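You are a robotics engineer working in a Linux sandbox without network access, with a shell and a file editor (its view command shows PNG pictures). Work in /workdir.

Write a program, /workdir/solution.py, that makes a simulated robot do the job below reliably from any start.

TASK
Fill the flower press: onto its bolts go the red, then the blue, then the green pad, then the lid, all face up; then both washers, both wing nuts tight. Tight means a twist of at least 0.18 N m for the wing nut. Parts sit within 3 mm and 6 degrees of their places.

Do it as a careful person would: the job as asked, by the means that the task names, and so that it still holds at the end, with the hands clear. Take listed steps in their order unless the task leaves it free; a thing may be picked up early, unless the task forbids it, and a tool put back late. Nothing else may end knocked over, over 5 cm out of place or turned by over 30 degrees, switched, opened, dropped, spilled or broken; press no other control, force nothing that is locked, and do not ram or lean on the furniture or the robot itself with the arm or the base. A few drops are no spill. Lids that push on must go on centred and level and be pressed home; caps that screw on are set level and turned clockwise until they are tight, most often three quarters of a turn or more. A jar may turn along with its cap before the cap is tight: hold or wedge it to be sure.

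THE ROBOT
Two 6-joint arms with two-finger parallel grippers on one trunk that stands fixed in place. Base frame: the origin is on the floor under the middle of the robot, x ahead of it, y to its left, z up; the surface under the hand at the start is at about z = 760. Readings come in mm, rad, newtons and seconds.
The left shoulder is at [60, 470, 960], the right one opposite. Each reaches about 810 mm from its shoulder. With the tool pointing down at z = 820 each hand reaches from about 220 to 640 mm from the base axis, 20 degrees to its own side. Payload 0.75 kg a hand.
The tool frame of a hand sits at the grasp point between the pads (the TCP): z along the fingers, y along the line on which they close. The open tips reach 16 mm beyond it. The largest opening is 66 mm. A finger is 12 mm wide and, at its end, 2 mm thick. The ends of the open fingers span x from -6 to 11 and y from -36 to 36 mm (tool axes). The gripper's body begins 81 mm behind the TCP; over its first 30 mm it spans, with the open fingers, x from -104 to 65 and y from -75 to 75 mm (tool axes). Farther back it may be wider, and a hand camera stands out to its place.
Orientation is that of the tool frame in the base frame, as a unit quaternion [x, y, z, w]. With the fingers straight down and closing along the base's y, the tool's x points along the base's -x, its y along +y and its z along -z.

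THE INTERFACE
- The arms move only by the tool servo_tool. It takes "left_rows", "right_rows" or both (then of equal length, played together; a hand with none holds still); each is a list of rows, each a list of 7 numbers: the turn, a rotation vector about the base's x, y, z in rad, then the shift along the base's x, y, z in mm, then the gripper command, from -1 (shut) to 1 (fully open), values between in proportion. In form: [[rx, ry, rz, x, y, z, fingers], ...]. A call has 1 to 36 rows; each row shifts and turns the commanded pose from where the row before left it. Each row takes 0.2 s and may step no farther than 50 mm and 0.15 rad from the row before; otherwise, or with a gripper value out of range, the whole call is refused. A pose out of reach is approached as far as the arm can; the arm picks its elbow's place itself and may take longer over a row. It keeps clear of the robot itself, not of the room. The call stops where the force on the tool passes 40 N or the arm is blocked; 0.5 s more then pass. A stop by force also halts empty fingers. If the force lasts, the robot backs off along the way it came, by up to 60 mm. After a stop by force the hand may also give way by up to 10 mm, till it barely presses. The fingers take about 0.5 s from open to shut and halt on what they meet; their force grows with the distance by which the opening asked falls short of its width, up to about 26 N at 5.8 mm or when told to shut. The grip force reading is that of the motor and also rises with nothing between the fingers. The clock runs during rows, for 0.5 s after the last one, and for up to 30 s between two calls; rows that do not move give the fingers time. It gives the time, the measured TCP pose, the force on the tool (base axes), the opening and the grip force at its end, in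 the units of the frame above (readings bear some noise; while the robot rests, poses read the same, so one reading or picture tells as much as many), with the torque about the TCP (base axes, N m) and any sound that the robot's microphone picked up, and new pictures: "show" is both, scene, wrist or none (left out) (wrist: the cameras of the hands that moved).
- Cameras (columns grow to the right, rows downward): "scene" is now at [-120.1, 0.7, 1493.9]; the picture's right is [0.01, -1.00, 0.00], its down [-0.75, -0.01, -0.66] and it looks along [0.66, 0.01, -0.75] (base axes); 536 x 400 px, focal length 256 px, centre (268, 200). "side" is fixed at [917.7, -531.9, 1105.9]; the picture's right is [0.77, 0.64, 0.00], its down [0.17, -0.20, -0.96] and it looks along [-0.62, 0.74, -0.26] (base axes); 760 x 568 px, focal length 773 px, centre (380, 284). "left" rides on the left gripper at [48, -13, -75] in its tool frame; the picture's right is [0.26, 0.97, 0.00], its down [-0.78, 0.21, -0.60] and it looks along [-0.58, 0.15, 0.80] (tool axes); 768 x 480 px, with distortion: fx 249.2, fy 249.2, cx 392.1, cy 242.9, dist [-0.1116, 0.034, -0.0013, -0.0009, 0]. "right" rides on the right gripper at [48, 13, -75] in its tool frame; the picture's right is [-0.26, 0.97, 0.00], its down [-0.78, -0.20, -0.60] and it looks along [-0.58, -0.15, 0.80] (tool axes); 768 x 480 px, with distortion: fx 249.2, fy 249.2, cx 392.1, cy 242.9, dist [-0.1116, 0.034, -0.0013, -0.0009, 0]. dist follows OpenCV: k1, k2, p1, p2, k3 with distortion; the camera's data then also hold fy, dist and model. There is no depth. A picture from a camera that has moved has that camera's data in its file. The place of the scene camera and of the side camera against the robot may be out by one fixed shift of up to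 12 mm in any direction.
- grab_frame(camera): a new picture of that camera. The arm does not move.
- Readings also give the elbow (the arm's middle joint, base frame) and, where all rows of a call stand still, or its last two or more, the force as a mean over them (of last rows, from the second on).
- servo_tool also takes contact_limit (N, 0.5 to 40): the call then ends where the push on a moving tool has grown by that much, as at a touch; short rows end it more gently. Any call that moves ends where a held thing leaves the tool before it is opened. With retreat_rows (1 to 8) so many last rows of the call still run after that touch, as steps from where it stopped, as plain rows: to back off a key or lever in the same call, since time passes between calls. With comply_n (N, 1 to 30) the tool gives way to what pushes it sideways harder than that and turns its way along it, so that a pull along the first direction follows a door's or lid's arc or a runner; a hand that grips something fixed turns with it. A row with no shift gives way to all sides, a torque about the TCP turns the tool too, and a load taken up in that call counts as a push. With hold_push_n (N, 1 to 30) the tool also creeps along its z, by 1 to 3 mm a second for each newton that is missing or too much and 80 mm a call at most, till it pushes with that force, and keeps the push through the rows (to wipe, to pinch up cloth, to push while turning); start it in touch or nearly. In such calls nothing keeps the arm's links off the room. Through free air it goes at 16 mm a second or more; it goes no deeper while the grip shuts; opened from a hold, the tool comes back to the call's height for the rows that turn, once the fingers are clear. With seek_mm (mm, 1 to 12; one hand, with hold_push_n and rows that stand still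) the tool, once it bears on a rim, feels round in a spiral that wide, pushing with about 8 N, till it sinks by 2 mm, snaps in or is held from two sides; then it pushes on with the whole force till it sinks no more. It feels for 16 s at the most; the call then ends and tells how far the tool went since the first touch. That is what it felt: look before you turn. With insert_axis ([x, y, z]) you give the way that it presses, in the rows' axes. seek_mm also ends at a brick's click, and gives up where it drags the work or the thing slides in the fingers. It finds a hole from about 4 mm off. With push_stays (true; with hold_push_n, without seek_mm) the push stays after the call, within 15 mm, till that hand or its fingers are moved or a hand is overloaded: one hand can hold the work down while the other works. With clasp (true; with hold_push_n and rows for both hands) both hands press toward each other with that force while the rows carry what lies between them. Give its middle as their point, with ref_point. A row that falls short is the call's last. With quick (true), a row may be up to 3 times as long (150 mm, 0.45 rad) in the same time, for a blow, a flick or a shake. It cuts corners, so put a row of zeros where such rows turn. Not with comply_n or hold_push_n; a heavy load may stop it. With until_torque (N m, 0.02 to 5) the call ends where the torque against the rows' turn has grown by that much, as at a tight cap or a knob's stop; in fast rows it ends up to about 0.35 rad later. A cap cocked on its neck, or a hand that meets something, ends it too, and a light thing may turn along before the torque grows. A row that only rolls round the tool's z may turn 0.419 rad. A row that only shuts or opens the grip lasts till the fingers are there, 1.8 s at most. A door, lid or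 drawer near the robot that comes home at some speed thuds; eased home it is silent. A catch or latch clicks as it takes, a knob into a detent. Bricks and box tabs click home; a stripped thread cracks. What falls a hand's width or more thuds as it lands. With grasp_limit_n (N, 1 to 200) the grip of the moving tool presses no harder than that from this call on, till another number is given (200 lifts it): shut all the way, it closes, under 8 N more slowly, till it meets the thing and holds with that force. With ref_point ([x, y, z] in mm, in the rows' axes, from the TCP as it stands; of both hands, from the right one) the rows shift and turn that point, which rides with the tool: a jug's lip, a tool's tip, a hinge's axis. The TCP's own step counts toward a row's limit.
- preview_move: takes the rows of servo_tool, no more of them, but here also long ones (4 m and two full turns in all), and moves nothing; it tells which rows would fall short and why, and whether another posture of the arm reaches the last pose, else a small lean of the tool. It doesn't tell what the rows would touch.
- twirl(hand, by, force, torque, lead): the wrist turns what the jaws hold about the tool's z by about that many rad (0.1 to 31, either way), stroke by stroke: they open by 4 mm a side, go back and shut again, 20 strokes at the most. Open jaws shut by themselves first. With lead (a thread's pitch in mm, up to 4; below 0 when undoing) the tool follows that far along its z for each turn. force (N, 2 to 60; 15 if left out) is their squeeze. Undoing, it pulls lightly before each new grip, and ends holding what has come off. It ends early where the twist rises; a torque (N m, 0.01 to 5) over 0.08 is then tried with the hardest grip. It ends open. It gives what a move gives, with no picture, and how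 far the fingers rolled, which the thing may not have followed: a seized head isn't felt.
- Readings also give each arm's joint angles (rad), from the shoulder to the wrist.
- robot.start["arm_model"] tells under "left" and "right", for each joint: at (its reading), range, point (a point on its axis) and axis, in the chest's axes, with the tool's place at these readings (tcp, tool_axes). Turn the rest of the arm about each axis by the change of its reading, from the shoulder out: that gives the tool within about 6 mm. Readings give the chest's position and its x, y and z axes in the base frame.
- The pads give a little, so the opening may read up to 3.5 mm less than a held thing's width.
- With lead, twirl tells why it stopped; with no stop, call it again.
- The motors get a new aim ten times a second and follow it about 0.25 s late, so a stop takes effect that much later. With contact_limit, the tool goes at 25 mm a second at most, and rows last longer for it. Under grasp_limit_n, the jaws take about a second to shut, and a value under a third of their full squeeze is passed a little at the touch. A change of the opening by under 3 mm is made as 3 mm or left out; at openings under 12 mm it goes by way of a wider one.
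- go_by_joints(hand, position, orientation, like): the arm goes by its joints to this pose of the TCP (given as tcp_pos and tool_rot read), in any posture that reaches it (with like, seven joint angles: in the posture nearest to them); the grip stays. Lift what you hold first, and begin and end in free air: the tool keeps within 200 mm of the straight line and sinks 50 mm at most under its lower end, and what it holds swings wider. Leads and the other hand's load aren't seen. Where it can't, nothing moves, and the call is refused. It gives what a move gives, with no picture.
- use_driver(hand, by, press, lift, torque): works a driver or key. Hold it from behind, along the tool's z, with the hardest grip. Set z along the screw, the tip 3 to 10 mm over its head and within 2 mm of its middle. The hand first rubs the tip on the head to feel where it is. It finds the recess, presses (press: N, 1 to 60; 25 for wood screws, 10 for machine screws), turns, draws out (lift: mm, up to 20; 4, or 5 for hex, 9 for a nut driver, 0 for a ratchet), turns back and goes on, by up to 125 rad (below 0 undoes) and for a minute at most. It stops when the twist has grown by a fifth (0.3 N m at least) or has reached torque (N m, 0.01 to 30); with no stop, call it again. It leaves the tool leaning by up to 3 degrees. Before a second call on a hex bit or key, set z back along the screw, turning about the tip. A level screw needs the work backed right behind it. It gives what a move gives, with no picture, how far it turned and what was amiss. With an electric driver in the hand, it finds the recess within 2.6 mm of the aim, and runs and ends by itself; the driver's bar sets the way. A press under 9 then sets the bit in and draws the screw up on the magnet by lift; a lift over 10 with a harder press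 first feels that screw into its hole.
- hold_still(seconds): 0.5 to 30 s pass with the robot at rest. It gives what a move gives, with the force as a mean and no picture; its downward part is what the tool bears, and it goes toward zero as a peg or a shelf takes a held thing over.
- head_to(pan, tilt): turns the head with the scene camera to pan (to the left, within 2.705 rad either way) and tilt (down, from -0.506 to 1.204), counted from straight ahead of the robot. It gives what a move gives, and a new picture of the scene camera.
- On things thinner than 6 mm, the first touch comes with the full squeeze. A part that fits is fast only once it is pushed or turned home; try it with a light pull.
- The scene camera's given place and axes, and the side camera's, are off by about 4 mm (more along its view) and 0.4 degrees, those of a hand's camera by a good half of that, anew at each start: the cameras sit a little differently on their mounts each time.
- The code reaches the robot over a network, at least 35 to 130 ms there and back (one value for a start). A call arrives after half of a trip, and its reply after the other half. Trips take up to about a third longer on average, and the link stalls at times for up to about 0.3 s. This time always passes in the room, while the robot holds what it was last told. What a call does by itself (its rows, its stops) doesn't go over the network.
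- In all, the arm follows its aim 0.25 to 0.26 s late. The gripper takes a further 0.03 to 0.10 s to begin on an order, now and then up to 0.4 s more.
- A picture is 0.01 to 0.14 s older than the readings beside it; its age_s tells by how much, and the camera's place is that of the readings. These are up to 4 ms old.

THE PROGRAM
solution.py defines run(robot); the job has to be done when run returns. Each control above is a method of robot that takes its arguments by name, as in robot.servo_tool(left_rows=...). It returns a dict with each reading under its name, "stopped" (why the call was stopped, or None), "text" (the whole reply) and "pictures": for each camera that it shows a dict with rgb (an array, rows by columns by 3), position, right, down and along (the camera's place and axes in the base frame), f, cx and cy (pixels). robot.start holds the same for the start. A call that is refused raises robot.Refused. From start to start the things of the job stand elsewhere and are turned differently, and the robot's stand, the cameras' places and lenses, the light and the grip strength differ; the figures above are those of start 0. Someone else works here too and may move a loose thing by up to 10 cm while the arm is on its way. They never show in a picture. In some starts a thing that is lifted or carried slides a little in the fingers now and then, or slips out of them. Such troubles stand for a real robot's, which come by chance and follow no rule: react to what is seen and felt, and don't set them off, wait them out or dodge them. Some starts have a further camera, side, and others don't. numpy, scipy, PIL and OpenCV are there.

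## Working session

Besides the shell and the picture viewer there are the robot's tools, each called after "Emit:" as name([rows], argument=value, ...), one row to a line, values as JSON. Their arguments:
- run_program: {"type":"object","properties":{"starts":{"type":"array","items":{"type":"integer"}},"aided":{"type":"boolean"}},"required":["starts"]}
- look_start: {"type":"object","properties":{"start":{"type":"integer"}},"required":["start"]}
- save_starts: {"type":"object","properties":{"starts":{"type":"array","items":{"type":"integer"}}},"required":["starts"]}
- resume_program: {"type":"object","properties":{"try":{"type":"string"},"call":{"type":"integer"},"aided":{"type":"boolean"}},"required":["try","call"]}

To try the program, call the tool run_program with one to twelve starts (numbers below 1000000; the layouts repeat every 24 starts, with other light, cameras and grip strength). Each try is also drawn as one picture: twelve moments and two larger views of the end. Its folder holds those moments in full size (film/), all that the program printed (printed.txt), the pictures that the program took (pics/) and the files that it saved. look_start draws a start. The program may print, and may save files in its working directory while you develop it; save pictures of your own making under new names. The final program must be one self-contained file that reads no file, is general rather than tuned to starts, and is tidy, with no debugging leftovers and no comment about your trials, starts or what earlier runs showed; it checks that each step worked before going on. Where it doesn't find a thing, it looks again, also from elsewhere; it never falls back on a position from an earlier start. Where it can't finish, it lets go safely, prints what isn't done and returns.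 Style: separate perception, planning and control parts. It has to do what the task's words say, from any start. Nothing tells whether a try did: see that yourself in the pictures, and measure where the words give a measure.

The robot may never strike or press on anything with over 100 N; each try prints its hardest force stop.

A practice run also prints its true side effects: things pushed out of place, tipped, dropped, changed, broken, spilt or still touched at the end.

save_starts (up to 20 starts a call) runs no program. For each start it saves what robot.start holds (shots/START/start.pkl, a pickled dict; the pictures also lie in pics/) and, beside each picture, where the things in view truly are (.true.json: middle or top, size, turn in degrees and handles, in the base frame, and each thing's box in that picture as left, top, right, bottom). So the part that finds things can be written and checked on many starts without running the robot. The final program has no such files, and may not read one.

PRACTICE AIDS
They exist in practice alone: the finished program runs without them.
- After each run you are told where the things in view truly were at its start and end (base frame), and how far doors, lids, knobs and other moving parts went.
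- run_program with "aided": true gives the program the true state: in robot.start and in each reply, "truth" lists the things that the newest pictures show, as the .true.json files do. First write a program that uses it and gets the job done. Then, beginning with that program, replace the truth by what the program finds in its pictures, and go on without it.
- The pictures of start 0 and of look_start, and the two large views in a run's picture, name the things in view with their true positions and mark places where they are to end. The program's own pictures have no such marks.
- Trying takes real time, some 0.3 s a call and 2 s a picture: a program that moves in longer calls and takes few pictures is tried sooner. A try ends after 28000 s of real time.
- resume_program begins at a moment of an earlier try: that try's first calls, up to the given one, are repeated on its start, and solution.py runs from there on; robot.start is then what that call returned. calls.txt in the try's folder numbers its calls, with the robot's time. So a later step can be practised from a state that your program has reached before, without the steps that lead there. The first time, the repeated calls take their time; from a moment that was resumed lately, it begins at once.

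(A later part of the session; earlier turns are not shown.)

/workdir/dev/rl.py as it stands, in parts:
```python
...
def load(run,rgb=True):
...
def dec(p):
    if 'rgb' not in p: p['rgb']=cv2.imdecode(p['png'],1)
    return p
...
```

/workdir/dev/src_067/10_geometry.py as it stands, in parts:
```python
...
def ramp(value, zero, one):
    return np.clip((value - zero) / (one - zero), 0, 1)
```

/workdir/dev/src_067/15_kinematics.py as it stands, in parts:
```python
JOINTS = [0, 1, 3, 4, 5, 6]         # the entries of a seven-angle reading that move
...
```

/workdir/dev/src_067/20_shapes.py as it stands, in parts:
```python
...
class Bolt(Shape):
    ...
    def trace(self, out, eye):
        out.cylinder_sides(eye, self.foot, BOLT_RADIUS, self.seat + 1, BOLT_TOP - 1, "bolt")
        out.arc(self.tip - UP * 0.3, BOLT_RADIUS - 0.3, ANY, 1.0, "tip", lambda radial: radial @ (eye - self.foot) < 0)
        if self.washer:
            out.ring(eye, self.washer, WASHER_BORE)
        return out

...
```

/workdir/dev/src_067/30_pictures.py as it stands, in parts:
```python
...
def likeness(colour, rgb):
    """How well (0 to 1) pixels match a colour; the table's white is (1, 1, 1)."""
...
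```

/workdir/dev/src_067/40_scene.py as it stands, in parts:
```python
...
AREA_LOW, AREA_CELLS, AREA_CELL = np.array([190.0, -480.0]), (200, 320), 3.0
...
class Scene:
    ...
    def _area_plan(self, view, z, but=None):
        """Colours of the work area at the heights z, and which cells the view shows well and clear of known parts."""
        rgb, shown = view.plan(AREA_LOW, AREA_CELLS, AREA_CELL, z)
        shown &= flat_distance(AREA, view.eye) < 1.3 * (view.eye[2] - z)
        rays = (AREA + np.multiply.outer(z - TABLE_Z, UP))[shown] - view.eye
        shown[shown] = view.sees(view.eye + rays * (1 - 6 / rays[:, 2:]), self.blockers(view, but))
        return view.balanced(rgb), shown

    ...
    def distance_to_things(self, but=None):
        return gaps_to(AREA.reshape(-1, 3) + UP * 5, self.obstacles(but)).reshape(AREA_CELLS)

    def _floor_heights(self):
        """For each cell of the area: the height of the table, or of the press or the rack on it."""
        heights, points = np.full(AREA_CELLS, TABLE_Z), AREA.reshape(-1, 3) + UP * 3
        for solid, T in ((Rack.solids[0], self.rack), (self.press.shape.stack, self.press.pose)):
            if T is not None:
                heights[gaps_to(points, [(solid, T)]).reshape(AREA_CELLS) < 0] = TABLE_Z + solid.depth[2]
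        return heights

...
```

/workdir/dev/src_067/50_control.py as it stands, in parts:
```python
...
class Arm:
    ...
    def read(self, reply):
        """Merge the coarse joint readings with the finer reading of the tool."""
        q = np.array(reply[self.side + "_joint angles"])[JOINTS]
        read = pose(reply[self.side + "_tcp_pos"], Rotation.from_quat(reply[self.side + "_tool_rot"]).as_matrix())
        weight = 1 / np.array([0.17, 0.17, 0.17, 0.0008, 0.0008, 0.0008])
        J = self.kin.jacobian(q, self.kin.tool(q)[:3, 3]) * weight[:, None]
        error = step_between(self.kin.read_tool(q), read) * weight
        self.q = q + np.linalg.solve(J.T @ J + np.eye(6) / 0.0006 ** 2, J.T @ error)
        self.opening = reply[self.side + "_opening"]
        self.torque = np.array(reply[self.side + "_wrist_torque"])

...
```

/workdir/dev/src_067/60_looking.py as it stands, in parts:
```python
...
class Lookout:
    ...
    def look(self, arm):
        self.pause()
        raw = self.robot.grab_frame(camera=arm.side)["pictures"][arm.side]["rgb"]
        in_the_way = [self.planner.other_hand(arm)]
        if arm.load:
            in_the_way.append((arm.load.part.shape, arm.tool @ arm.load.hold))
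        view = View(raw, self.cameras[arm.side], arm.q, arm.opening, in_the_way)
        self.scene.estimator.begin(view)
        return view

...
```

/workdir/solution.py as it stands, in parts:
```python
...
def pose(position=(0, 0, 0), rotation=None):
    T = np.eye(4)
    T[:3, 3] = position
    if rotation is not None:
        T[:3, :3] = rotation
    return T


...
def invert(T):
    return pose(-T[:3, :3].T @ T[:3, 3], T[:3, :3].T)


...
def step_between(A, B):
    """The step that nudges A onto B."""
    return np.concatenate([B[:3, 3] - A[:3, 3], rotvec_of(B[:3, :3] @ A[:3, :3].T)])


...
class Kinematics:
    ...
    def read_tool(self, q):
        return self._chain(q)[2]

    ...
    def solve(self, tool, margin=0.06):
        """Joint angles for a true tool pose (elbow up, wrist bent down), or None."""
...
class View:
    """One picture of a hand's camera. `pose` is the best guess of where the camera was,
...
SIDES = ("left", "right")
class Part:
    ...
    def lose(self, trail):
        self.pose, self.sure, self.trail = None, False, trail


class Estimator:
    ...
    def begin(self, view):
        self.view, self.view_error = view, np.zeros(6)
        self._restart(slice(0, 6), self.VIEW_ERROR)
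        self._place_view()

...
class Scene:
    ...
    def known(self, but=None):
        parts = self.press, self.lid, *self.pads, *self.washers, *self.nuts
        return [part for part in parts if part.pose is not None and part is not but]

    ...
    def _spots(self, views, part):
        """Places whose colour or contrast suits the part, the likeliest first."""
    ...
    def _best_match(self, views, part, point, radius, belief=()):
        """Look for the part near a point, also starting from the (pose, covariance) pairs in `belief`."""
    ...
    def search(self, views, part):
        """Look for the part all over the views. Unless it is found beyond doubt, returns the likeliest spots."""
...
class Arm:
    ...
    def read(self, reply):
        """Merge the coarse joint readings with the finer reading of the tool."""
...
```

```bash
cd /workdir && ls runs/068_start232 | tr '\n' ' '; cat src/15_kinematics.py; grep -n "class HandCamera" -A75 src/30_pictures.py
```

```text
calls.txt case_164_blu.pkl case_173_pre.pkl case_320_was.pkl case_390_win.pkl case_421_win.pkl case_81_lid.pkl case_834_pre.pkl film film.png log.pkl pics printed.txt solution.py trace.txt 
JOINTS = [0, 1, 3, 4, 5, 6]         # the entries of a seven-angle reading that move
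LIMIT_CARE = np.array([1, 0.15, 1, 1, 1, 1])        # the shoulder's command stays off its limit, as the arm sags toward it


class Kinematics:
    """One arm. Joint angles are as read; `offsets` and the shift `stand` turn read poses into true ones."""

    def __init__(self, start, side):
        model, chest = start["arm_model"][side], np.array(start["chest position"])
        self.limits = np.array(model["range"])[JOINTS]
        self.offsets, self.stand = np.zeros(6), np.zeros(3)
        self._set_home(unit(np.array(model["axis"])[JOINTS]), np.array(model["point"])[JOINTS] + chest,
                       pose(model["tcp"] + chest, Rotation.from_matrix(np.array(model["tool_axes"]).T).as_matrix()))
        self._set_home(*self._chain(-np.array(model["at"])[JOINTS]))
        self.shoulder, elbow, wrist = self._points[[1, 2, 4]]
        self._links = elbow - self.shoulder, wrist - elbow
        self._length = np.linalg.norm(self._links, axis=1).sum()
        self._wrist_in_tool = apply(invert(self._home), wrist)
        self.sense = -np.sign(self._axes[5] @ self._home[:3, 2])        # 1 if the last joint turns anticlockwise

    def _set_home(self, axes, points, tool):
        self._axes, self._points, self._home = axes, points, tool

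    def _chain(self, q):
        R, t, axes, points = np.eye(3), np.zeros(3), np.empty((6, 3)), np.empty((6, 3))
        for i in range(6):
            axes[i], points[i] = R @ self._axes[i], R @ self._points[i] + t
            R = R @ turn(self._axes[i] * q[i])
            t = points[i] - R @ self._points[i]
        return axes, points, pose(t, R) @ self._home

    def read_tool(self, q):
        return self._chain(q)[2]

    def tool(self, q):
        return shifted(self._chain(q + self.offsets)[2], self.stand)

    def _to_wrist(self, tool):
        return apply(tool, self._wrist_in_tool) - self.stand - self.shoulder

    def slack(self, tool):
        """How much farther the arm could stretch."""
        return self._length - np.linalg.norm(self._to_wrist(tool))

    def jacobian(self, q, point):
        axes, points, _ = self._chain(q + self.offsets)
        return np.vstack([np.cross(axes, point - self.stand - points).T, axes.T])

    def solve(self, tool, margin=0.06):
        """Joint angles for a true tool pose (elbow up, wrist bent down), or None."""
        a = self._axes
        wrist = self._to_wrist(tool)
        ahead = unit(np.cross(a[1], UP))
        upper, fore = (np.linalg.norm(link) for link in self._links)
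        upper_rise, fore_rise = (np.arctan2(link[2], link @ ahead) for link in self._links)
        cosine = (wrist @ wrist - upper ** 2 - fore ** 2) / (2 * upper * fore)
        if not -0.95 < cosine < np.cos(0.3):
            return None
        bend = np.arccos(cosine)
        rise = np.arctan2(wrist[2], np.hypot(*wrist[:2])) + np.arctan2(fore * np.sin(bend), upper + fore * cosine)
        q = np.zeros(6)
        q[0] = wrap(np.arctan2(wrist[1], wrist[0]) - np.arctan2(ahead[1], ahead[0])) * np.sign(a[0, 2])
        q[1] = upper_rise - rise
        q[2] = wrap(bend - upper_rise + fore_rise)
        rest = (turn(a[0] * q[0]) @ turn(a[1] * q[1]) @ turn(a[2] * q[2])).T @ tool[:3, :3] @ self._home[:3, :3].T
        frame = np.array([a[3], a[4], np.cross(a[3], a[4])])
        rest = frame @ rest @ frame.T
        q[3] = np.arctan2(rest[1, 0], -rest[2, 0])
        q[4] = np.arccos(np.clip(rest[0, 0], -1, 1))
        q[5] = np.arctan2(rest[0, 1], rest[0, 2]) * np.sign(a[5] @ a[3])
        q -= self.offsets
        within_limits = (np.minimum(q - self.limits[:, 0], self.limits[:, 1] - q) > margin * LIMIT_CARE).all()
        return q if within_limits and q[4] > 0.22 and abs(q[3]) < 2.3 else None

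6:class HandCamera:
7-    """The lens of a hand's camera, its place on the tool, and what the fingers hide from it."""
8-
9-    def __init__(self, start, side):
10-        self.side, picture = side, start["pictures"][side]
11-        self.rows, self.columns = picture["rgb"].shape[:2]
12-        self.focal = np.array([picture["f"], picture["fy"]])
13-        self.centre = np.array([picture["cx"], picture["cy"]]) - 0.5
14-        self.distortion = picture["dist"][:4]
15-        axes = Rotation.from_matrix(np.array([picture["right"], picture["down"], picture["along"]]).T)
16-        tool = pose(start[side + "_tcp_pos"], Rotation.from_quat(start[side + "_tool_rot"]).as_matrix())
17-        self.mount = invert(tool) @ pose(picture["position"], axes.as_matrix())
18-
19-    def project(self, points):
20-        x, y = (points[:, :2] / np.maximum(points[:, 2:], 1.0)).T
21-        k1, k2, p1, p2 = self.distortion
22-        r = x * x + y * y
23-        gain = 1 + k1 * r + k2 * r * r
24-        bent = np.stack([x * gain + 2 * p1 * x * y + p2 * (r + 2 * x * x),
25-                         y * gain + p1 * (r + 2 * y * y) + 2 * p2 * x * y], 1)
26-        return np.clip(bent * self.focal + self.centre, -5000, 5000)
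27-
28-    def clear_pixels(self, opening):
29-        """Mask of the pixels that look past the fingers."""
30-        mask = np.zeros((self.rows, self.columns), np.uint8)
31-        mask[3:-3, 3:-3] = 1
32-        if opening is None:
33-            return mask.astype(bool)
34-        swollen = FINGER_CUTS + np.outer([1, 2, 3, 3], [0, 1, -1, 1]) + [0.7, 0, 0, 0]
35-        cuts = np.concatenate([np.linspace(a, b, 6) for a, b in zip(swollen, swollen[1:])])
36-        for side, i in itertools.product((-1, 1), range(len(cuts) - 1)):
37-            corners = apply(invert(self.mount), finger_corners(cuts[i:i + 2], opening, side))
38-            points = np.concatenate([corners * share + corner * (1 - share) for corner in corners for share in (0.25, 0.5)])
39-            points = points[np.hypot(points[:, 0], points[:, 1]) < 3 * points[:, 2]]
40-            if len(points) > 2:
41-                cv2.fillConvexPoly(mask, cv2.convexHull(self.project(points).round().astype(np.int32)), 0)
42-        return mask.astype(bool)
43-
44-    def sees(self, place, points, clear, blockers):
45-        """Which points it sees from the pose `place`, through the clear pixels and past the (shape, pose) pairs."""
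46-        ahead = apply(invert(place), points)
47-        column, row = self.project(ahead).round().astype(int).T
48-        seen = (ahead[:, 2] > 25) & clear[np.clip(row, 0, self.rows - 1), np.clip(column, 0, self.columns - 1)]
49-        for shape, T in blockers:
50-            back = invert(T)
51-            eye, local = apply(back, place[:3, 3]), apply(back, points)
52-            near = seen & (np.linalg.norm(np.cross(unit(local - eye), eye), axis=1) < shape.size)
53-            if near.any():
54-                seen[near] = ~shape.hides(eye, local[near])
55-        return seen
56-
57-
58-def sample(image, pixels, interpolation=cv2.INTER_LINEAR):
59-    grid = np.asarray(pixels, np.float32)
60-    values = cv2.remap(image, grid if grid.ndim == 3 else grid[:, None], None, interpolation,
61-                       borderMode=cv2.BORDER_REPLICATE)
62-    return values if grid.ndim == 3 else values[:, 0]
63-
64-
65-# Hue and its spread in degrees; least saturation, brightness and product of the two.
66-COLOURS = {"red": (2, 7, 0.45, 0.5, 0), "blue": (222, 12, 0.45, 0.5, 0), "green": (137, 22, 0.2, 0.45, 0),
67-           "wood": (31, 5, 0.3, 0.42, 0.22), "sprig": (50, 6, 0.42, 0.4, 0), "brass": (47, 9, 0.56, 0.3, 0)}
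68-OVEREXPOSED = 248
69-
70-
71-def white_of(rgb):
72-    """The table's colour, from the palest of the pixels. Where these are overexposed, the next palest give its tint."""
73-    rgb = rgb[np.argsort(-rgb.min(1))]
74-    pale, sound = len(rgb) // 4, rgb.max(1) < OVEREXPOSED
75-    tint = np.median(rgb[sound][:max(sound[:pale].sum(), len(rgb) // 25)], 0)
76-    return tint * (np.median(rgb[:pale], 0) / tint).max()
77-
78-
79-def likeness(colour, rgb):
80-    """How well (0 to 1) pixels match a colour; the table's white is (1, 1, 1)."""
81-    hue, saturation, value = cv2.cvtColor(rgb.reshape(1, -1, 3).astype(np.float32), cv2.COLOR_RGB2HSV)[0].T
```

```bash
cd /workdir && grep -n "^class View" -A125 src/30_pictures.py; grep -n "def likeness" -A28 src/*.py; grep -n "def begin" -A22 src/35_filter.py
```

```text
100:class View:
101-    """One picture of a hand's camera. `pose` is the best guess of where the camera was,
102-    and `in_the_way` holds shape and pose of the other hand and of what this one carried."""
103-
104-    def __init__(self, raw, camera, q, opening, in_the_way=()):
105-        self.raw, self.camera, self.side, self.q, self.pose = raw, camera, camera.side, q, None
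106-        self.clear, self.in_the_way = camera.clear_pixels(opening), list(in_the_way)
107-        self.white = white_of(self.rgb[self.clear][::7])
108-        self.grain = max(float(np.median(np.linalg.norm(np.diff(self.tones, axis=1), axis=2)[self.clear[:, 1:]])), 1.0)
109-
110-    @functools.lru_cache(maxsize=4)
111-    def _smoothed(self):
112-        rgb = cv2.GaussianBlur(self.raw.astype(np.float32), (0, 0), 0.6)
113-        return rgb, cv2.cvtColor(rgb, cv2.COLOR_RGB2YCrCb) * np.float32([1, 1.4, 1.4])
114-
115-    @property
116-    def rgb(self):
117-        return self._smoothed()[0]
118-
119-    @property
120-    def tones(self):
121-        return self._smoothed()[1]
122-
123-    @property
124-    def eye(self):
125-        return self.pose[:3, 3]
126-
127-    def pixels(self, points):
128-        return self.camera.project(apply(invert(self.pose), points))
129-
130-    def sees(self, points, blockers=()):
131-        return self.camera.sees(self.pose, points, self.clear, blockers)
132-
133-    def balanced(self, rgb):
134-        """Pixels as shares of the table's white. An overexposed channel counts as no weaker than the others."""
135-        shares = rgb / self.white
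136-        return np.where(rgb > OVEREXPOSED, shares.max(-1, keepdims=True), shares)
137-
138-    def _share_of(self, colour, points):
139-        return float(likeness(colour, self.balanced(sample(self.rgb, self.pixels(points)))).mean())
140-
141-    def colour_share(self, shape, T, blockers, unseen):
142-        """How much of the shape's face has its colour. What is seen at a flat angle shines and doesn't count."""
143-        points = apply(T, shape.face)
144-        points = points[self.sees(points, blockers) & (unit(self.eye - points)[:, 2] > 0.5)]
145-        return self._share_of(shape.colour, points) if len(points) >= 6 else unseen
146-
147-    def print_share(self, slab, T, blockers):
148-        """How much of a slab's top shows its print, or None if the top isn't well in view."""
149-        points = apply(T, slab.field)
150-        seen = self.sees(points, blockers) & (unit(self.eye - points) @ T[:3, 2] > 0.3)
151-        return self._share_of(slab.print_colour, points[seen]) if seen.mean() >= 0.6 else None
152-
153-    def expected_edges(self, shape, T, blockers=()):
154-        """The shape's outline at pose T, with its pixels and how they move across the edge as T is nudged."""
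155-        edges = shape.outline(apply(invert(T), self.eye))
156-        edges.select(self.sees(apply(T, edges.point), blockers))
157-        points = apply(T, edges.point)
158-        edges.pixel = self.pixels(points)
159-        slope = np.stack([self.pixels(points + 0.01 * axis) - edges.pixel for axis in np.eye(3)], 2) / 0.01
160-        along, out = (np.einsum("nij,nj->ni", slope, v @ T[:3, :3].T) for v in (edges.tangent, edges.outward))
161-        edges.along = unit(along)
162-        across = edges.along[:, ::-1] * [1, -1]
163-        edges.across = across * np.where((across * out).sum(1) < 0, -1, 1)[:, None]
164-        edges.weight = edges.weight * np.minimum(np.linalg.norm(along, axis=1) / 3, 1)
165-        edges.weight *= np.where(crowded(edges), np.where(np.isin(edges.part, ("crease", "hole")), 0.0, 0.5), 1.0)
166-        shift = np.einsum("nij,ni->nj", slope, edges.across)
167-        edges.jacobian = np.hstack([shift, np.cross(points - T[:3, 3], shift)])
168-        return edges
169-
170-    def nearest_edges(self, edges, reach):
171-        """For each expected edge point: how many pixels outward the picture has an edge, and how clear it is (0 to 1)."""
172-        steps = np.arange(-reach - 1.5, reach + 1.51, 0.25)
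173-        middle = edges.pixel[:, None] + steps[None, :, None] * edges.across[:, None]
174-        lanes = [sample(self.tones, middle + side * edges.along[:, None], cv2.INTER_CUBIC) for side in (-0.7, 0, 0.7)]
175-        profile = sum(lanes) / 3
176-        rise = (profile[:, 4:] - profile[:, :-4])[:, 4:-4]
177-        strength = np.linalg.norm(rise, axis=2) * (edges.polarity[:, None] * rise[..., 0] >= 0)
178-        sideways = np.linalg.norm(lanes[2] - lanes[0], axis=2)[:, 6:-6] / 1.4
179-        clearness = strength ** 2 / (strength ** 2 + 4 * sideways ** 2 + (1.5 * self.grain) ** 2)
180-        peak = (strength[:, 1:-1] > strength[:, :-2]) & (strength[:, 1:-1] >= strength[:, 2:])
181-        merit = peak * (clearness * np.sqrt(strength) * np.exp(-0.5 * (steps[6:-6] / (0.6 * reach)) ** 2))[:, 1:-1]
182-        i, j = np.arange(len(merit)), merit.argmax(1) + 1
183-        before, at, after = strength[i, j - 1], strength[i, j], strength[i, j + 1]
184-        offset = steps[j + 6] + 0.25 * np.clip((before - after) / (2 * np.minimum(before - 2 * at + after, -1e-6)), -0.5, 0.5)
185-        inner, outer = profile[i, j, 0], profile[i, j + 12, 0]
186-        glare = 0.45 * (inner - outer) / (inner + outer + 1)        # the bright side of an edge spreads
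187-        return offset - glare, clearness[i, j] * (merit.max(1) > 0)
188-
189-    def plan(self, low, cells, cell, z):
190-        """The picture as a map (rows along x) of the surface at the height or heights z, and which cells it shows."""
191-        x, y = np.meshgrid(low[0] + cell * np.arange(cells[0]), low[1] + cell * np.arange(cells[1]), indexing="ij")
192-        points = np.dstack([x, y, np.broadcast_to(z, x.shape)]).reshape(-1, 3)
193-        return sample(self.rgb, self.pixels(points).reshape(*x.shape, 2)), self.sees(points).reshape(x.shape)
194-
195-
196-class Sighting:
197-    """A shape fitted to the edges in one view; beforehand its pose is `guess`, with the given covariance."""
198-
199-    PIXEL_NOISE, SWELL_NOISE = 0.35, 0.15
200-
201-    def __init__(self, view, shape, start, guess, covariance, blockers=()):
202-        self.pose, self.support, self.amount = start, 0.0, 0.0
203-        prior = np.linalg.inv(covariance)
204-        for reach in (4, 3, 2, 1.5, 1.5):
205-            edges = view.expected_edges(shape, self.pose, blockers)
206-            if len(edges.point) < 8:
207-                self.support = self.amount = 0.0
208-                return
209-            offset, clearness = view.nearest_edges(edges, reach)
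210-            weight = edges.weight * clearness / (1 + (offset / (0.35 * reach)) ** 2)
211-            self._edges, self._offset, self._weight = edges, offset, weight
212-            self._agreement = clearness * np.exp(-0.5 * (offset / 0.7) ** 2)
213-            self.in_camera = invert(view.pose) @ self.pose
214-            rows, values = self.equations()
215-            self.pose = nudged(self.pose, np.linalg.solve(rows.T @ rows + prior,
216-                                                          rows.T @ values + prior @ step_between(self.pose, guess)))
217-        self.amount = float(self._edges.weight.sum())
218-        self.support = self.support_of()
219-
220-    def support_of(self, *parts):
221-        """The share of the expected edges, or of some parts of them, that the picture bears out."""
222-        weight = self._edges.weight * (np.isin(self._edges.part, parts) if parts else 1.0)
223-        return float(weight @ self._agreement / (weight.sum() + 0.5))
224-
225-    def equations(self):
src/30_pictures.py:79:def likeness(colour, rgb):
src/30_pictures.py-80-    """How well (0 to 1) pixels match a colour; the table's white is (1, 1, 1)."""
src/30_pictures.py-81-    hue, saturation, value = cv2.cvtColor(rgb.reshape(1, -1, 3).astype(np.float32), cv2.COLOR_RGB2HSV)[0].T
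src/30_pictures.py-82-    if colour in ("steel", "paper"):
src/30_pictures.py-83-        match = ramp(saturation, 0.32, 0.2)
src/30_pictures.py-84-    else:
src/30_pictures.py-85-        middle, width, least_saturation, least_value, least_chroma = COLOURS[colour]
src/30_pictures.py-86-        match = (ramp(np.abs(wrap(hue - middle, 360)), width + 4, width) * ramp(saturation - least_saturation, -0.08, 0)
src/30_pictures.py-87-                 * ramp(value - least_value, -0.1, 0) * ramp(saturation * value - least_chroma, -0.04, 0))
src/30_pictures.py-88-    return match.reshape(rgb.shape[:-1])
src/30_pictures.py-89-
src/30_pictures.py-90-
src/30_pictures.py-91-def crowded(edges):
src/30_pictures.py-92-    """Which points have another edge so close beside them that the picture can't tell the two apart."""
src/30_pictures.py-93-    i, j = cKDTree(edges.pixel).query_pairs(6.0, output_type="ndarray").T
src/30_pictures.py-94-    beside = (np.abs(((edges.pixel[i] - edges.pixel[j]) * edges.across[i]).sum(1)) < 2.5) \
src/30_pictures.py-95-        & (np.abs((edges.along[i] * edges.along[j]).sum(1)) > 0.93) \
src/30_pictures.py-96-        & (np.linalg.norm(np.cross(edges.point[i] - edges.point[j], unit(edges.tangent[i])), axis=1) > 2)
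src/30_pictures.py-97-    return np.isin(np.arange(len(edges.pixel)), [i[beside], j[beside]])
src/30_pictures.py-98-
src/30_pictures.py-99-
src/30_pictures.py-100-class View:
src/30_pictures.py-101-    """One picture of a hand's camera. `pose` is the best guess of where the camera was,
src/30_pictures.py-102-    and `in_the_way` holds shape and pose of the other hand and of what this one carried."""
src/30_pictures.py-103-
src/30_pictures.py-104-    def __init__(self, raw, camera, q, opening, in_the_way=()):
src/30_pictures.py-105-        self.raw, self.camera, self.side, self.q, self.pose = raw, camera, camera.side, q, None
src/30_pictures.py-106-        self.clear, self.in_the_way = camera.clear_pixels(opening), list(in_the_way)
src/30_pictures.py-107-        self.white = white_of(self.rgb[self.clear][::7])
49:    def begin(self, view):
50-        self.view, self.view_error = view, np.zeros(6)
51-        self._restart(slice(0, 6), self.VIEW_ERROR)
52-        self._place_view()
53-
54-    def _place_view(self):
55-        view = self.view
56-        view.pose = nudged(self.kinematics[view.side].tool(view.q) @ view.camera.mount, self.view_error)
57-
58-    def put(self, part, T, covariance):
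59-        """Forget what was known of the part's place and start from this one."""
60-        if part.slot is None:
61-            part.slot = slice(len(self.cov), len(self.cov) + 6)
62-            self.cov = np.pad(self.cov, (0, 6))
63-            self.parts.append(part)
64-        part.pose = T
65-        self._restart(part.slot, covariance)
66-
67-    def loosen(self, part, covariance):
68-        self.cov[part.slot, part.slot] += covariance
69-
70-    def loosen_height(self, side):
71-        """An arm bends differently in each posture, which its readings don't show."""
```

```bash
cd /workdir && grep -n "win\|==" runs/068_start232/trace.txt | sed -n 1,60p | cut -c1-170; cat > /tmp/c232.py <<'EOF'
import sys,pickle,json,glob; sys.path.insert(0,'/workdir/dev')
import os; os.chdir('/tmp')
exec(open('/workdir/solution.py').read())
_say=lambda *a:None
_print=globals().get('_print',print)
from scipy.optimize import least_squares
class U(pickle.Unpickler):
    def persistent_load(s,i): return globals().get(i)
    def find_class(s,m,n):
        return globals()[n] if n in globals() and m not in sys.modules else super().find_class(m,n)
def loadcase(p): return U(open('/workdir/runs/'+p,'rb')).load()
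def picview(job,run,n):
    f=glob.glob('/workdir/runs/%s/pics/%03d_*.png'%(run,n))[0]; side=f.split('_')[-1][:-4]
    j=json.load(open(f[:-3]+'json')); raw=cv2.imread(f)[...,::-1].copy()
    cam=job.hands.cameras[side]; kin=job.arms[side].kin
    C=pose(j['position'],Rotation.from_matrix(np.array([j['right'],j['down'],j['along']]).T).as_matrix())
    T=C@invert(MOUNT0[side])
    q0=kin.solve(T,-1)
    q=least_squares(lambda q:step_between(kin.read_tool(q),T)*[1,1,1,100,100,100],q0+kin.offsets).x
    v=View(raw,cam,q,66.0,[]); job.scene.estimator.begin(v); return v
def setmount(run):
    global MOUNT0
    from rl import load
    st=load(run+'/',False)[0][2]; MOUNT0={}
    for side in SIDES:
        p=st['pictures'][side]
        tool=pose(st[side+'_tcp_pos'],Rotation.from_quat(st[side+'_tool_rot']).as_matrix())
        MOUNT0[side]=invert(tool)@pose(p['position'],Rotation.from_matrix(np.array([p['right'],p['down'],p['along']]).T).as_matrix())
EOF
cat > /tmp/t1.py <<'EOF'
exec(open('/tmp/c232.py').read())
setmount('068_start232')
job,views,part,point,_=loadcase('068_start232/case_390_win.pkl'); sc=job.scene
for p in sc.known(): _print(p.name,p.middle,p.sure)
nut=sc.nuts[0]; nut.lose(None)
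for ns in ([436,439,442],[455,458,461,464,467,471,476,479,482,485,488,491]):
    V=[picview(job,'067_start232',n) for n in ns]
    _print(sc._spots(V,nut)[:14].round().tolist())
    _print(sc._best_match(V,nut,np.array([421,219,767.]),0.45*nut.shape.size)[:1])
    _print(sc.search(V,nut),nut.sure,nut.pose is not None and nut.middle); nut.lose(None)
im=np.dstack([sc.table*255,ndimage.binary_erosion(ndimage.binary_fill_holes(sc.table), iterations=6)*255,(sc.bare_votes>0)*255]).astype(np.uint8)
cv2.imwrite('/workdir/viz/a.png',cv2.resize(im,None,fx=3,fy=3,interpolation=0))
EOF
export OMP_NUM_THREADS=1 OPENBLAS_NUM_THREADS=1; time python3 /tmp/t1.py
```

```text
1:   0     0 == find the parts cpu 0
29:  81   189  _spots -> wing nut [[469.0, -156.0], [472.0, 276.0], [508.0, -312.0], [313.0, -120.0], [433.0, -78.0], [736.0, 150.0], [487.0, 138.0], [532.0, -51.0]]
30:  81   189  _accept -> wing nut False 0.26 (484.7 -158.7 766.5 y-73.4 t89.0)
31:  81   189  _accept -> wing nut True 0.60 (466.6 282.0 766.6 y98.4 t89.7)
32:  81   189  _spots -> wing nut [[469.0, -156.0], [508.0, -312.0], [313.0, -120.0], [433.0, -78.0], [736.0, 150.0], [487.0, 138.0], [469.0, 270.0], [532.0, -51.0]]
33:  81   189  _accept -> wing nut False 0.26 (484.7 -158.7 766.5 y-73.4 t89.0)
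34:  81   189  _accept -> wing nut False 0.00 None
35:  81   189  _accept -> wing nut False 0.31 (323.8 -117.3 766.2 y-51.5 t71.7)
36:  81   189  _accept -> wing nut True 0.52 (423.3 -79.8 766.3 y111.1 t89.7)
45:      wing nut (466.6 282.0 766.6 y98.4 t89.7) True
46:      wing nut (423.3 -79.8 766.3 y111.1 t89.7) True
49:  81   189 == put the red pad on cpu 102
72: 118   287 == put the blue pad on cpu 107
100: 164   374 == put the green pad on cpu 111
125: 209   461 == put the lid on cpu 116
148: 244   516 == find both washers cpu 119
149: 244   516 == put the left washer on cpu 119
175: 291   588 == put the right washer on cpu 121
205: 358   698 == find both wing nuts cpu 124
206: 358   698 == stand the wing nuts up cpu 124
207: 358   698 pick left wing nut (466.6 282.0 766.6 y98.4 t89.7) span_grips c1.4 lean -35/45 goal (475.7 280.2 761.1 y-30.0 t10.0)
208: 364   716  _follow -> wing nut Nut 0.68 n38 d[ 0.05 -0.6  -0.22  0.03  0.14 -0.08]
209: 367   719  _follow -> wing nut Nut 0.68 n49 d[-0.09  0.19 -0.07  0.01 -0.08 -0.42]
214: 380   746 inspect wing nut [474.46 278.75 767.  ]
215: 390   764  _accept -> wing nut True 0.52 (475.8 281.3 760.0 y151.4 t0.1)
216: 390   764 pick right wing nut (423.3 -79.8 766.3 y111.1 t89.7) span_grips c4.4 lean -10/53 goal (431.8 -174.1 763.0 y-150.0 t27.0)
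217: 396   782  _follow -> wing nut Nut 0.62 n42 d[-0.82  0.02 -0.2   0.14  0.03 -0.8 ]
218: 399   785  _follow -> wing nut Nut 0.65 n51 d[-0.12  0.35  0.38  0.07 -0.54 -0.12]
223: 411   811 inspect wing nut [ 430.84 -169.89  767.  ]
224: 421   829  _accept -> wing nut True 0.58 (435.9 -175.3 760.0 y13.5 t0.1)
225: 421   829 == tighten the right wing nut cpu 134
232: 437   862 pick right wing nut (435.9 -175.3 760.0 y13.5 t0.1) hub_grips c0.0 lean 0/0 goal (435.9 -175.3 760.0 y13.5 t0.1)
233: 442   871  _follow -> wing nut Nut 0.64 n48 d[-0.28 -0.05  0.31 -0.05 -0.12  0.14]
234: 445   874  _follow -> wing nut Nut 0.51 n65 d[-0.29  0.3  -0.2   0.28  0.07  0.26]
247: 477   938 _follow -> wing nut Nut 0.60 n76 d[-0.08  0.2  -0.66  0.17 -0.23  1.94]
250: 486   957 _follow -> wing nut Nut 0.60 n71 d[-0.08  0.07 -0.25  0.55 -0.15  0.54]
253: 496   978 _follow -> wing nut Nut 0.59 n69 d[-0.41  0.57  0.25  0.02 -0.32  0.07]
256: 504   996 _follow -> wing nut Nut 0.62 n70 d[-0.51  0.77  0.06  0.59  0.27  0.77]
259: 514  1016 _follow -> wing nut Nut 0.62 n73 d[-0.55 -0.01 -0.11  0.21 -0.    0.59]
262: 523  1035 _follow -> wing nut Nut 0.60 n70 d[-0.35 -0.8  -0.04  0.22 -0.29  0.18]
265: 531  1052 _follow -> wing nut Nut 0.61 n66 d[-0.32 -0.81 -0.05  0.18 -0.09  0.28]
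268: 540  1071 _follow -> wing nut Nut 0.62 n70 d[-0.11  0.09  0.08  0.11 -0.05  0.39]
271: 549  1091 _follow -> wing nut Nut 0.62 n75 d[-0.1  -0.1   0.2   0.21 -0.33  1.1 ]
274: 568  1119 _follow -> wing nut Nut 0.59 n69 d[ 0.24 -1.08 -0.12  0.38 -0.24  0.58]
277: 582  1141 _follow -> wing nut Nut 0.57 n69 d[-0.26 -0.12  0.45  0.39 -0.47  0.75]
280: 598  1165 _follow -> wing nut Nut 0.43 n57 d[ 0.24 -0.43 -0.51 -0.67 -0.36 -8.92]
284: 616  1194 == tighten the left wing nut cpu 141
291: 634  1228 pick left wing nut (475.8 281.3 760.0 y151.4 t0.1) hub_grips c0.0 lean 0/0 goal (475.8 281.3 760.0 y151.4 t0.1)
292: 639  1237  _follow -> wing nut Nut 0.58 n47 d[-0.18  0.21  0.48  0.22 -0.1  -0.34]
293: 642  1240  _follow -> wing nut Nut 0.57 n63 d[ 0.22  0.1  -0.1   0.08  0.07 -0.56]
306: 679  1309 _follow -> wing nut Nut 0.61 n68 d[-0.61  0.19  0.09 -0.04  0.03  0.78]
309: 687  1324 _follow -> wing nut Nut 0.67 n68 d[-0.2  -0.35 -0.22 -0.06 -0.67  0.36]
312: 695  1342 _follow -> wing nut Nut 0.62 n70 d[-0.16 -0.09 -0.03 -0.32 -0.31  1.75]
315: 705  1363 _follow -> wing nut Nut 0.62 n68 d[-0.16  0.1   0.23  0.18 -0.38  0.6 ]
318: 714  1382 _follow -> wing nut Nut 0.62 n70 d[-0.26  0.11 -0.14  0.47 -0.5  -0.06]
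321: 722  1400 _follow -> wing nut Nut 0.62 n70 d[-0.17 -0.03 -0.15 -0.03 -0.2  -0.25]
324: 733  1422 _follow -> wing nut Nut 0.64 n70 d[-0.23 -0.02 -0.02 -0.05 -0.19  0.62]
327: 743  1442 _follow -> wing nut Nut 0.63 n69 d[-0.24  0.08  0.02 -0.53 -0.43  1.02]
330: 751  1460 _follow -> wing nut Nut 0.60 n70 d[-0.07  0.07 -0.2   0.21 -0.24  1.45]
333: 768  1484 _follow -> wing nut Nut 0.68 n68 d[-0.07 -0.31  0.06 -0.1  -0.43  1.21]
press [466.26  79.22 813.23] True
wing nut [430.73 -76.91 766.32] True
[[259.0, 276.0, 773.0], [700.0, 264.0, 767.0], [385.0, 300.0, 767.0], [499.0, 117.0, 767.0], [289.0, 303.0, 767.0], [496.0, 150.0, 767.0], [472.0, 183.0, 767.0], [496.0, 129.0, 767.0], [409.0, 129.0, 767.0], [412.0, 192.0, 767.0], [403.0, 243.0, 767.0], [427.0, 222.0, 767.0], [586.0, 408.0, 767.0], [535.0, 465.0, 767.0]]
(0.5010279725836866,)
[array([259., 276., 773.]), array([700., 264., 767.]), array([385., 300., 767.]), array([499., 117., 767.]), array([289., 303., 767.])] False False
[[319.0, 300.0, 773.0], [754.0, -87.0, 767.0], [508.0, -312.0, 767.0], [457.0, 177.0, 767.0], [694.0, 153.0, 767.0], [385.0, 297.0, 773.0], [496.0, 120.0, 767.0], [760.0, 264.0, 767.0], [379.0, -108.0, 773.0], [535.0, -51.0, 767.0], [268.0, 297.0, 773.0], [436.0, -75.0, 767.0], [496.0, 45.0, 767.0], [715.0, -90.0, 767.0]]
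(0.5166878304731091,)
[array([319., 300., 773.]), array([754., -87., 767.]), array([ 508., -312.,  767.]), array([457., 177., 767.]), array([694., 153., 767.])] False False
real	0m53.703s
user	0m51.923s
sys	0m0.348s
```

```bash
cd /workdir && cat > /tmp/t2.py <<'EOF'
exec(open('/tmp/c232.py').read())
setmount('068_start232')
job,views,part,point,_=loadcase('068_start232/case_390_win.pkl'); sc=job.scene
nut=sc.nuts[0]; nut.lose(None)
rows=[]
for ns in ([436,439,442],[455,458,461,464,467,471,476,479,482,485,488,491]):
    V=[picview(job,'067_start232',n) for n in ns]
    z=sc._floor_heights()+7; tot=np.zeros(AREA_CELLS); cnt=tot.copy(); col=np.zeros((*AREA_CELLS,3))
    for v in V:
        rgb,shown=sc._area_plan(v,z,nut); mass=likeness('steel',rgb)
        coarse=np.clip(rgb*180,0,255).astype(np.uint8); around=cv2.medianBlur(coarse,21).astype(float)
        mass*=ramp(np.abs(coarse-around).max(2)/(around.max(2)+40),0.04,0.14)
        tot+=mass*shown; cnt+=shown; col+=coarse*shown[...,None]
    m=tot/(cnt+.1)
    rows.append(np.hstack([(col/np.maximum(cnt,1)[...,None])[...,::-1],np.dstack([m*255]*3)]))
im=np.vstack(rows).astype(np.uint8)
cv2.imwrite('/workdir/viz/a.png',cv2.resize(im,None,fx=2.5,fy=2.5,interpolation=0))
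EOF
export OMP_NUM_THREADS=1 OPENBLAS_NUM_THREADS=1; python3 /tmp/t2.py; grep -n "class Part" -A28 src/*.py | cut -d- -f3- | cut -c1-160; grep -n "trail\|\.lose(" src/*.py | cut -c1-170; ls runs/*/log.pkl | wc -l; ls runs/*/case_*win*.pkl | wc -l; nproc
```

```text
src/35_filter.py:9:class Part:
    """A thing of the job and where it is believed to be. `trail` is where to look first once it has no pose."""

    def __init__(self, name, shape, T=None):
        self.name, self.shape, self.pose, self.slot = name, shape, T, None
        self.sure, self.trail = False, None

    @property
    def middle(self):
        return apply(self.pose, self.shape.middle)

    def lose(self, trail):
        self.pose, self.sure, self.trail = None, False, trail


class Estimator:
    """The state holds the small error of the newest view, then for each arm its joint offsets,
    the shift of its stand and its camera's mount, and then the pose of each part."""

    VIEW_ERROR = spread(0.25, 0.25, 0.0012, 0.0012)
    ARM_ERROR = np.array([0.009] * 3 + [0.04] * 3 + [6, 6, 3] + [3] * 3 + [0.005] * 3)

    def __init__(self, kinematics, cameras):
        self.kinematics, self.cameras, self.parts = kinematics, cameras, []
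        self.cov = np.zeros((36, 36))
        self.view, self.view_error = None, np.zeros(6)
        self.doubt_arms()

    def doubt_arms(self):
src/35_filter.py:10:    """A thing of the job and where it is believed to be. `trail` is where to look first once it has no pose."""
src/35_filter.py:14:        self.sure, self.trail = False, None
src/35_filter.py:20:    def lose(self, trail):
src/35_filter.py:21:        self.pose, self.sure, self.trail = None, False, trail
src/40_scene.py:48:            part.lose(None)
src/40_scene.py:247:        part.lose(point)
src/40_scene.py:366:                part.lose(part.middle)
src/50_control.py:81:        """The clockwise torque of the last joint in N m, from how far it trails its command."""
src/60_looking.py:135:        point = part.trail if part.pose is None else part.middle
src/65_handling.py:60:        part.lose(part.middle)
src/65_handling.py:119:        part.lose(self.scene.spot_under(part.middle))
src/65_handling.py:138:            arm.load.part.lose(self.scene.spot_under(apply(arm.tool, FINGERTIP)))
src/70_job.py:86:                part.lose(None)
src/70_job.py:169:        nut.lose(None)
64
440
1
```

View /workdir/viz/a.png

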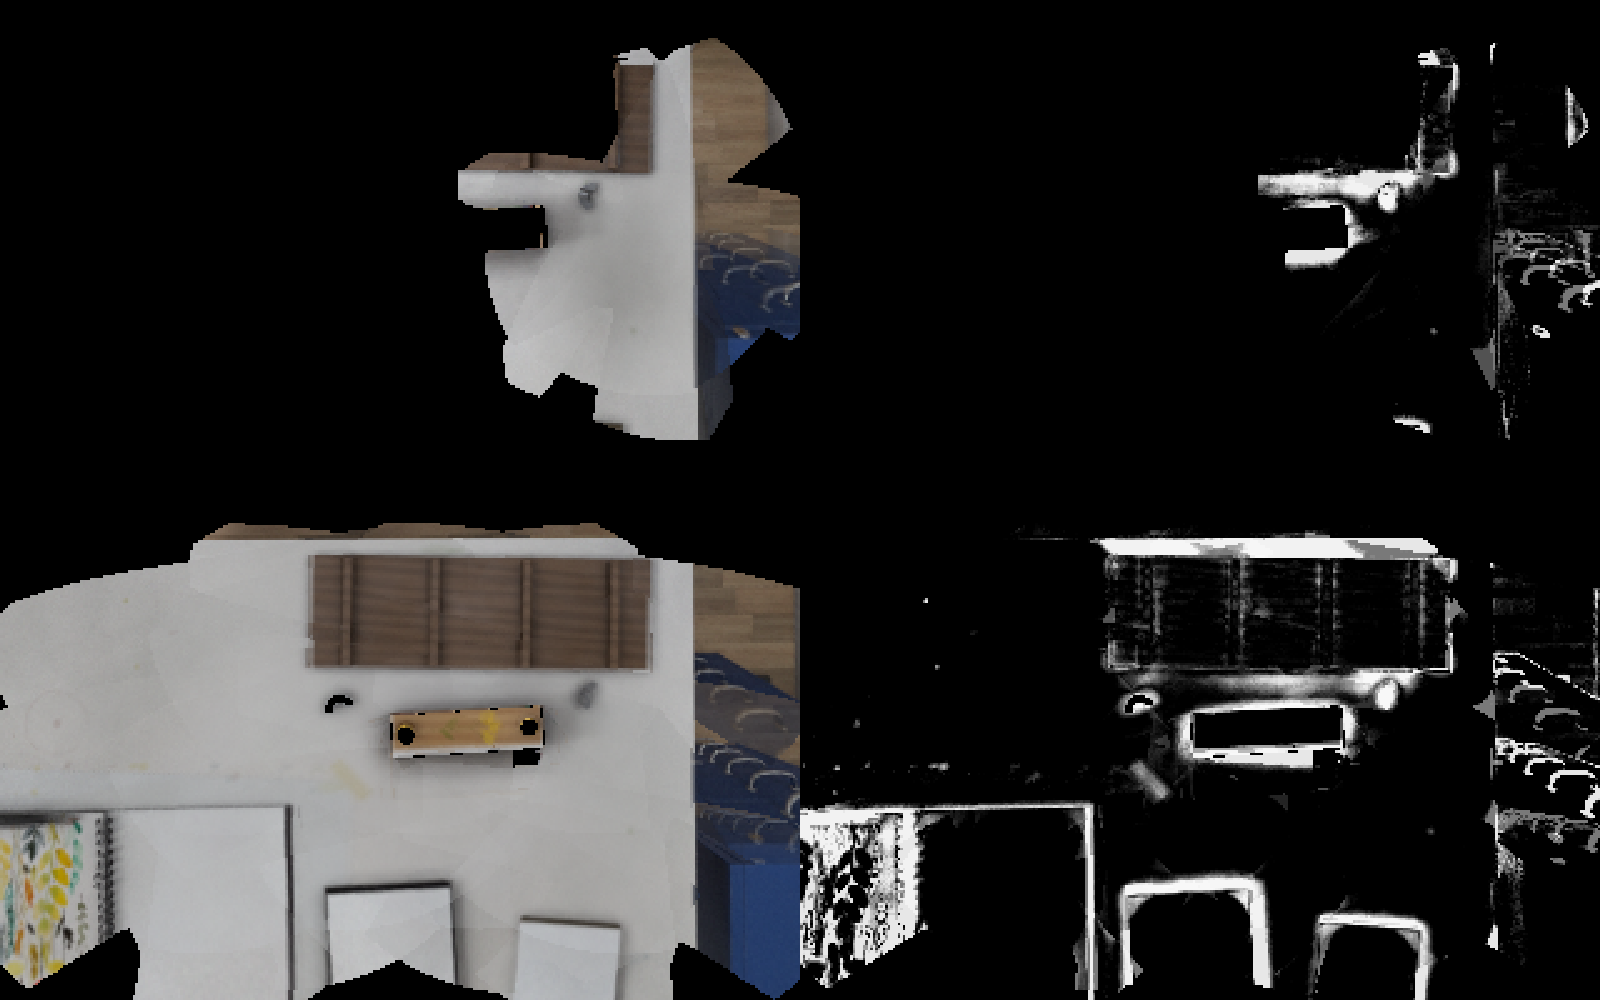

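```bash
cd /workdir && ls runs/*/case_*win*.pkl | cut -d/ -f2 | cut -c1-3 | sort | uniq -c; ls runs/*/log.pkl | cut -d/ -f2 | cut -c1-3 | sort | uniq -c; cat dev/rl.py; grep -n "class Nut" -A16 src/20_shapes.py; grep -n "class Rack" -A16 src/20_shapes.py; du -sh runs; df -h /workdir /tmp | cat; free -g
```

```text
     59 035
     29 036
     59 037
      9 039
     48 040
     35 053
     62 055
     42 059
     42 065
     53 066
      2 068
      3 036
     12 053
     12 055
     12 059
     12 065
     12 066
      1 068
import pickle,cv2,numpy as np,glob
def load(run,rgb=True):
    p=glob.glob(f'/workdir/runs/{run}{"" if run.endswith("/") else "*/"}log.pkl')[0]
    out=[]
    with open(p,'rb') as f:
        while True:
            try: out.append(pickle.load(f))
            except Exception: break
    if rgb:
        for n,kw,d in out:
            for p in d['pictures'].values(): dec(p)
    return out
def dec(p):
    if 'rgb' not in p: p['rgb']=cv2.imdecode(p['png'],1)
    return p
def save(name,rgb): cv2.imwrite('/workdir/viz/'+name,np.ascontiguousarray(rgb[...,::-1]))
def tile(ims,n):
    h=max(i.shape[0] for i in ims);w=max(i.shape[1] for i in ims)
    o=np.zeros((h*((len(ims)+n-1)//n),w*n,3),np.uint8)
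    for k,i in enumerate(ims): o[k//n*h:k//n*h+i.shape[0],k%n*w:k%n*w+i.shape[1]]=i
    return o
300:class Nut(Shape):
301-    """The wings spread along x."""
302-
303-    colour, size, height = "steel", 2 * WING[WING_TIP, 0], HUB_HEIGHT
304-    middle, waist, width = UP * 8.0, UP * WING[WING_TIP, 1], 2 * HUB_RADIUS
305-    face = np.array([(x * side, 0, z) for side in (-1, 1) for x, z in ((2, 4), (8, 6), (11, 10), (13, 14))], float)
306-    least_support, fair_support, sure_support = 0.33, 0.4, 0.48
307-    solids = [Cylinder(UP * 0, HUB_RADIUS, HUB_HEIGHT)] + [
308-        Prism(np.insert(WING * [side, 1], 1, -WING_THICKNESS / 2, 1), Y_AXIS * WING_THICKNESS) for side in (-1, 1)]
309-
310-    def outline(self, eye):
311-        out = Outline()
312-        out.ring(eye, self.solids[0], HUB_BORE)
313-        for wing in self.solids[1:]:
314-            out.prism(eye, wing, 1.5, 1.0, "wing")
315-        out.done()
316-        return out.select(~self.hides(eye, out.point))
331:class Rack(Shape):
332-    """The drying board. Slabs lie on its battens at the `places`; the `bays` between them have room for small parts."""
333-
334-    size = 410.0
335-    solids = [Prism.board(size, 136, 0, BOARD_Z - TABLE_Z)] + [
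336-        Prism.board(8, 136, 0, RACK_Z - TABLE_Z, x) for x in (-159, -55, 55, 159)]
337-    places = np.array([(x, y, RACK_Z - TABLE_Z) for x in (-107, 107) for y in (-39, 39)])
338-    bays = np.array([(x, y, BOARD_Z - TABLE_Z) for x in (-107, 0, 107) for y in (-28, 0, 28)])
339-
340-    def outline(self, eye):
341-        out = Outline()
342-        out.prism(eye, self.solids[0], 6.0, 1.0, "side")
343-        return out.done()
344-
345-
346-class Stand(Shape):
347-    """The plate that carries the robot's arms, in the base frame."""
18G	runs
Filesystem      Size  Used Avail Use% Mounted on
/dev/vda        252G   21G   62G  25% /
/dev/vda        252G   21G   62G  25% /
               total        used        free      shared  buff/cache   available
Mem:               3           0           3           0           0           3
Swap:              0           0           0
```

```bash
cd /workdir && cat > /tmp/mk.py <<'EOF'
exec(open('/tmp/c232.py').read())
import re
from rl import load,dec
OUT=[]
def pack(name,sc,V,nut,truths):
    z=sc._floor_heights()+7
    plans=[sc._area_plan(v,z,nut) for v in V]
    others=[p.middle for p in sc.known(nut) if p.shape.colour=='steel']
    d=dict(name=name,z=z.astype(np.float32),table=sc.table.copy(),truths=truths,others=others,gap=sc.distance_to_things(nut).astype(np.float16),
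           plans=[(np.where(True,r,0).astype(np.float16),s) for r,s in plans])
    pickle.dump(d,open('/tmp/spots/%s.pkl'%name,'wb'))
os.makedirs('/tmp/spots',exist_ok=True)
setmount('068_start232')
job,views,part,point,_=loadcase('068_start232/case_390_win.pkl'); sc=job.scene
nut=sc.nuts[0]; nut.lose(None)
for i,ns in enumerate(([436,439,442],[455,458,461,464,467,471,476,479,482,485,488,491])):
    pack('x232_%d'%i,sc,[picview(job,'067_start232',n) for n in ns],nut,[np.array([425,222.])])
for run in sorted(glob.glob('/workdir/runs/0[56][3569]_start*')):
    r=run.split('/')[-1]
    if not os.path.exists(run+'/trace.txt'): continue
    tr=open(run+'/trace.txt').read()
    try:
        cases=sorted(glob.glob(run+'/case_*.pkl'),key=lambda f:int(f.split('_')[-2]))
        for f in cases:
            if 'win' not in f: continue
            n=int(f.split('_')[-2]); m=re.search(r'^ *%d +\d+ +_accept -> wing nut True \S+ \((\S+) (\S+) (\S+)'%n,tr,re.M)
            if not m or float(m[3])>785: continue
            job,views,part,point,_=loadcase(r+'/'+f.split('/')[-1]); part.lose(None)
            if views: pack('c%s_%d'%(r,n),job.scene,views,part,[np.array([float(m[1]),float(m[2])])])
        if not cases: continue
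        job,views,part,point,_=loadcase(r+'/'+cases[0].split('/')[-1]); sc=job.scene
        truths=[np.array([float(a),float(b)]) for a,b in re.findall(r'^      wing nut \((\S+) (\S+)',tr,re.M)[:2]]
        L=load(r+'/',False); V=[]; last=None
        for name,kw,d in L[1:90]:
            if name=='grab_frame' and len(V)<12:
                side=kw['camera']; q=np.array(last[side+'_joint angles'])[JOINTS]
                v=View(dec(d['pictures'][side])['rgb'],job.hands.cameras[side],q,66.0,[]); sc.estimator.begin(v); V.append(v)
            elif 'left_joint angles' in d: last=d
        for p in sc.nuts: p.lose(None)
        pack('s'+r,sc,V,sc.nuts[0],truths); del L
    except Exception as e: _print(r,repr(e))
EOF
export OMP_NUM_THREADS=1 OPENBLAS_NUM_THREADS=1; time timeout 560 python3 /tmp/mk.py; ls /tmp/spots | cut -c1 | uniq -c; du -sh /tmp/spots
```

```text
    202 c
     60 s
      2 x
686M	/tmp/spots
real	1m35.959s
user	1m9.634s
sys	0m4.023s
```

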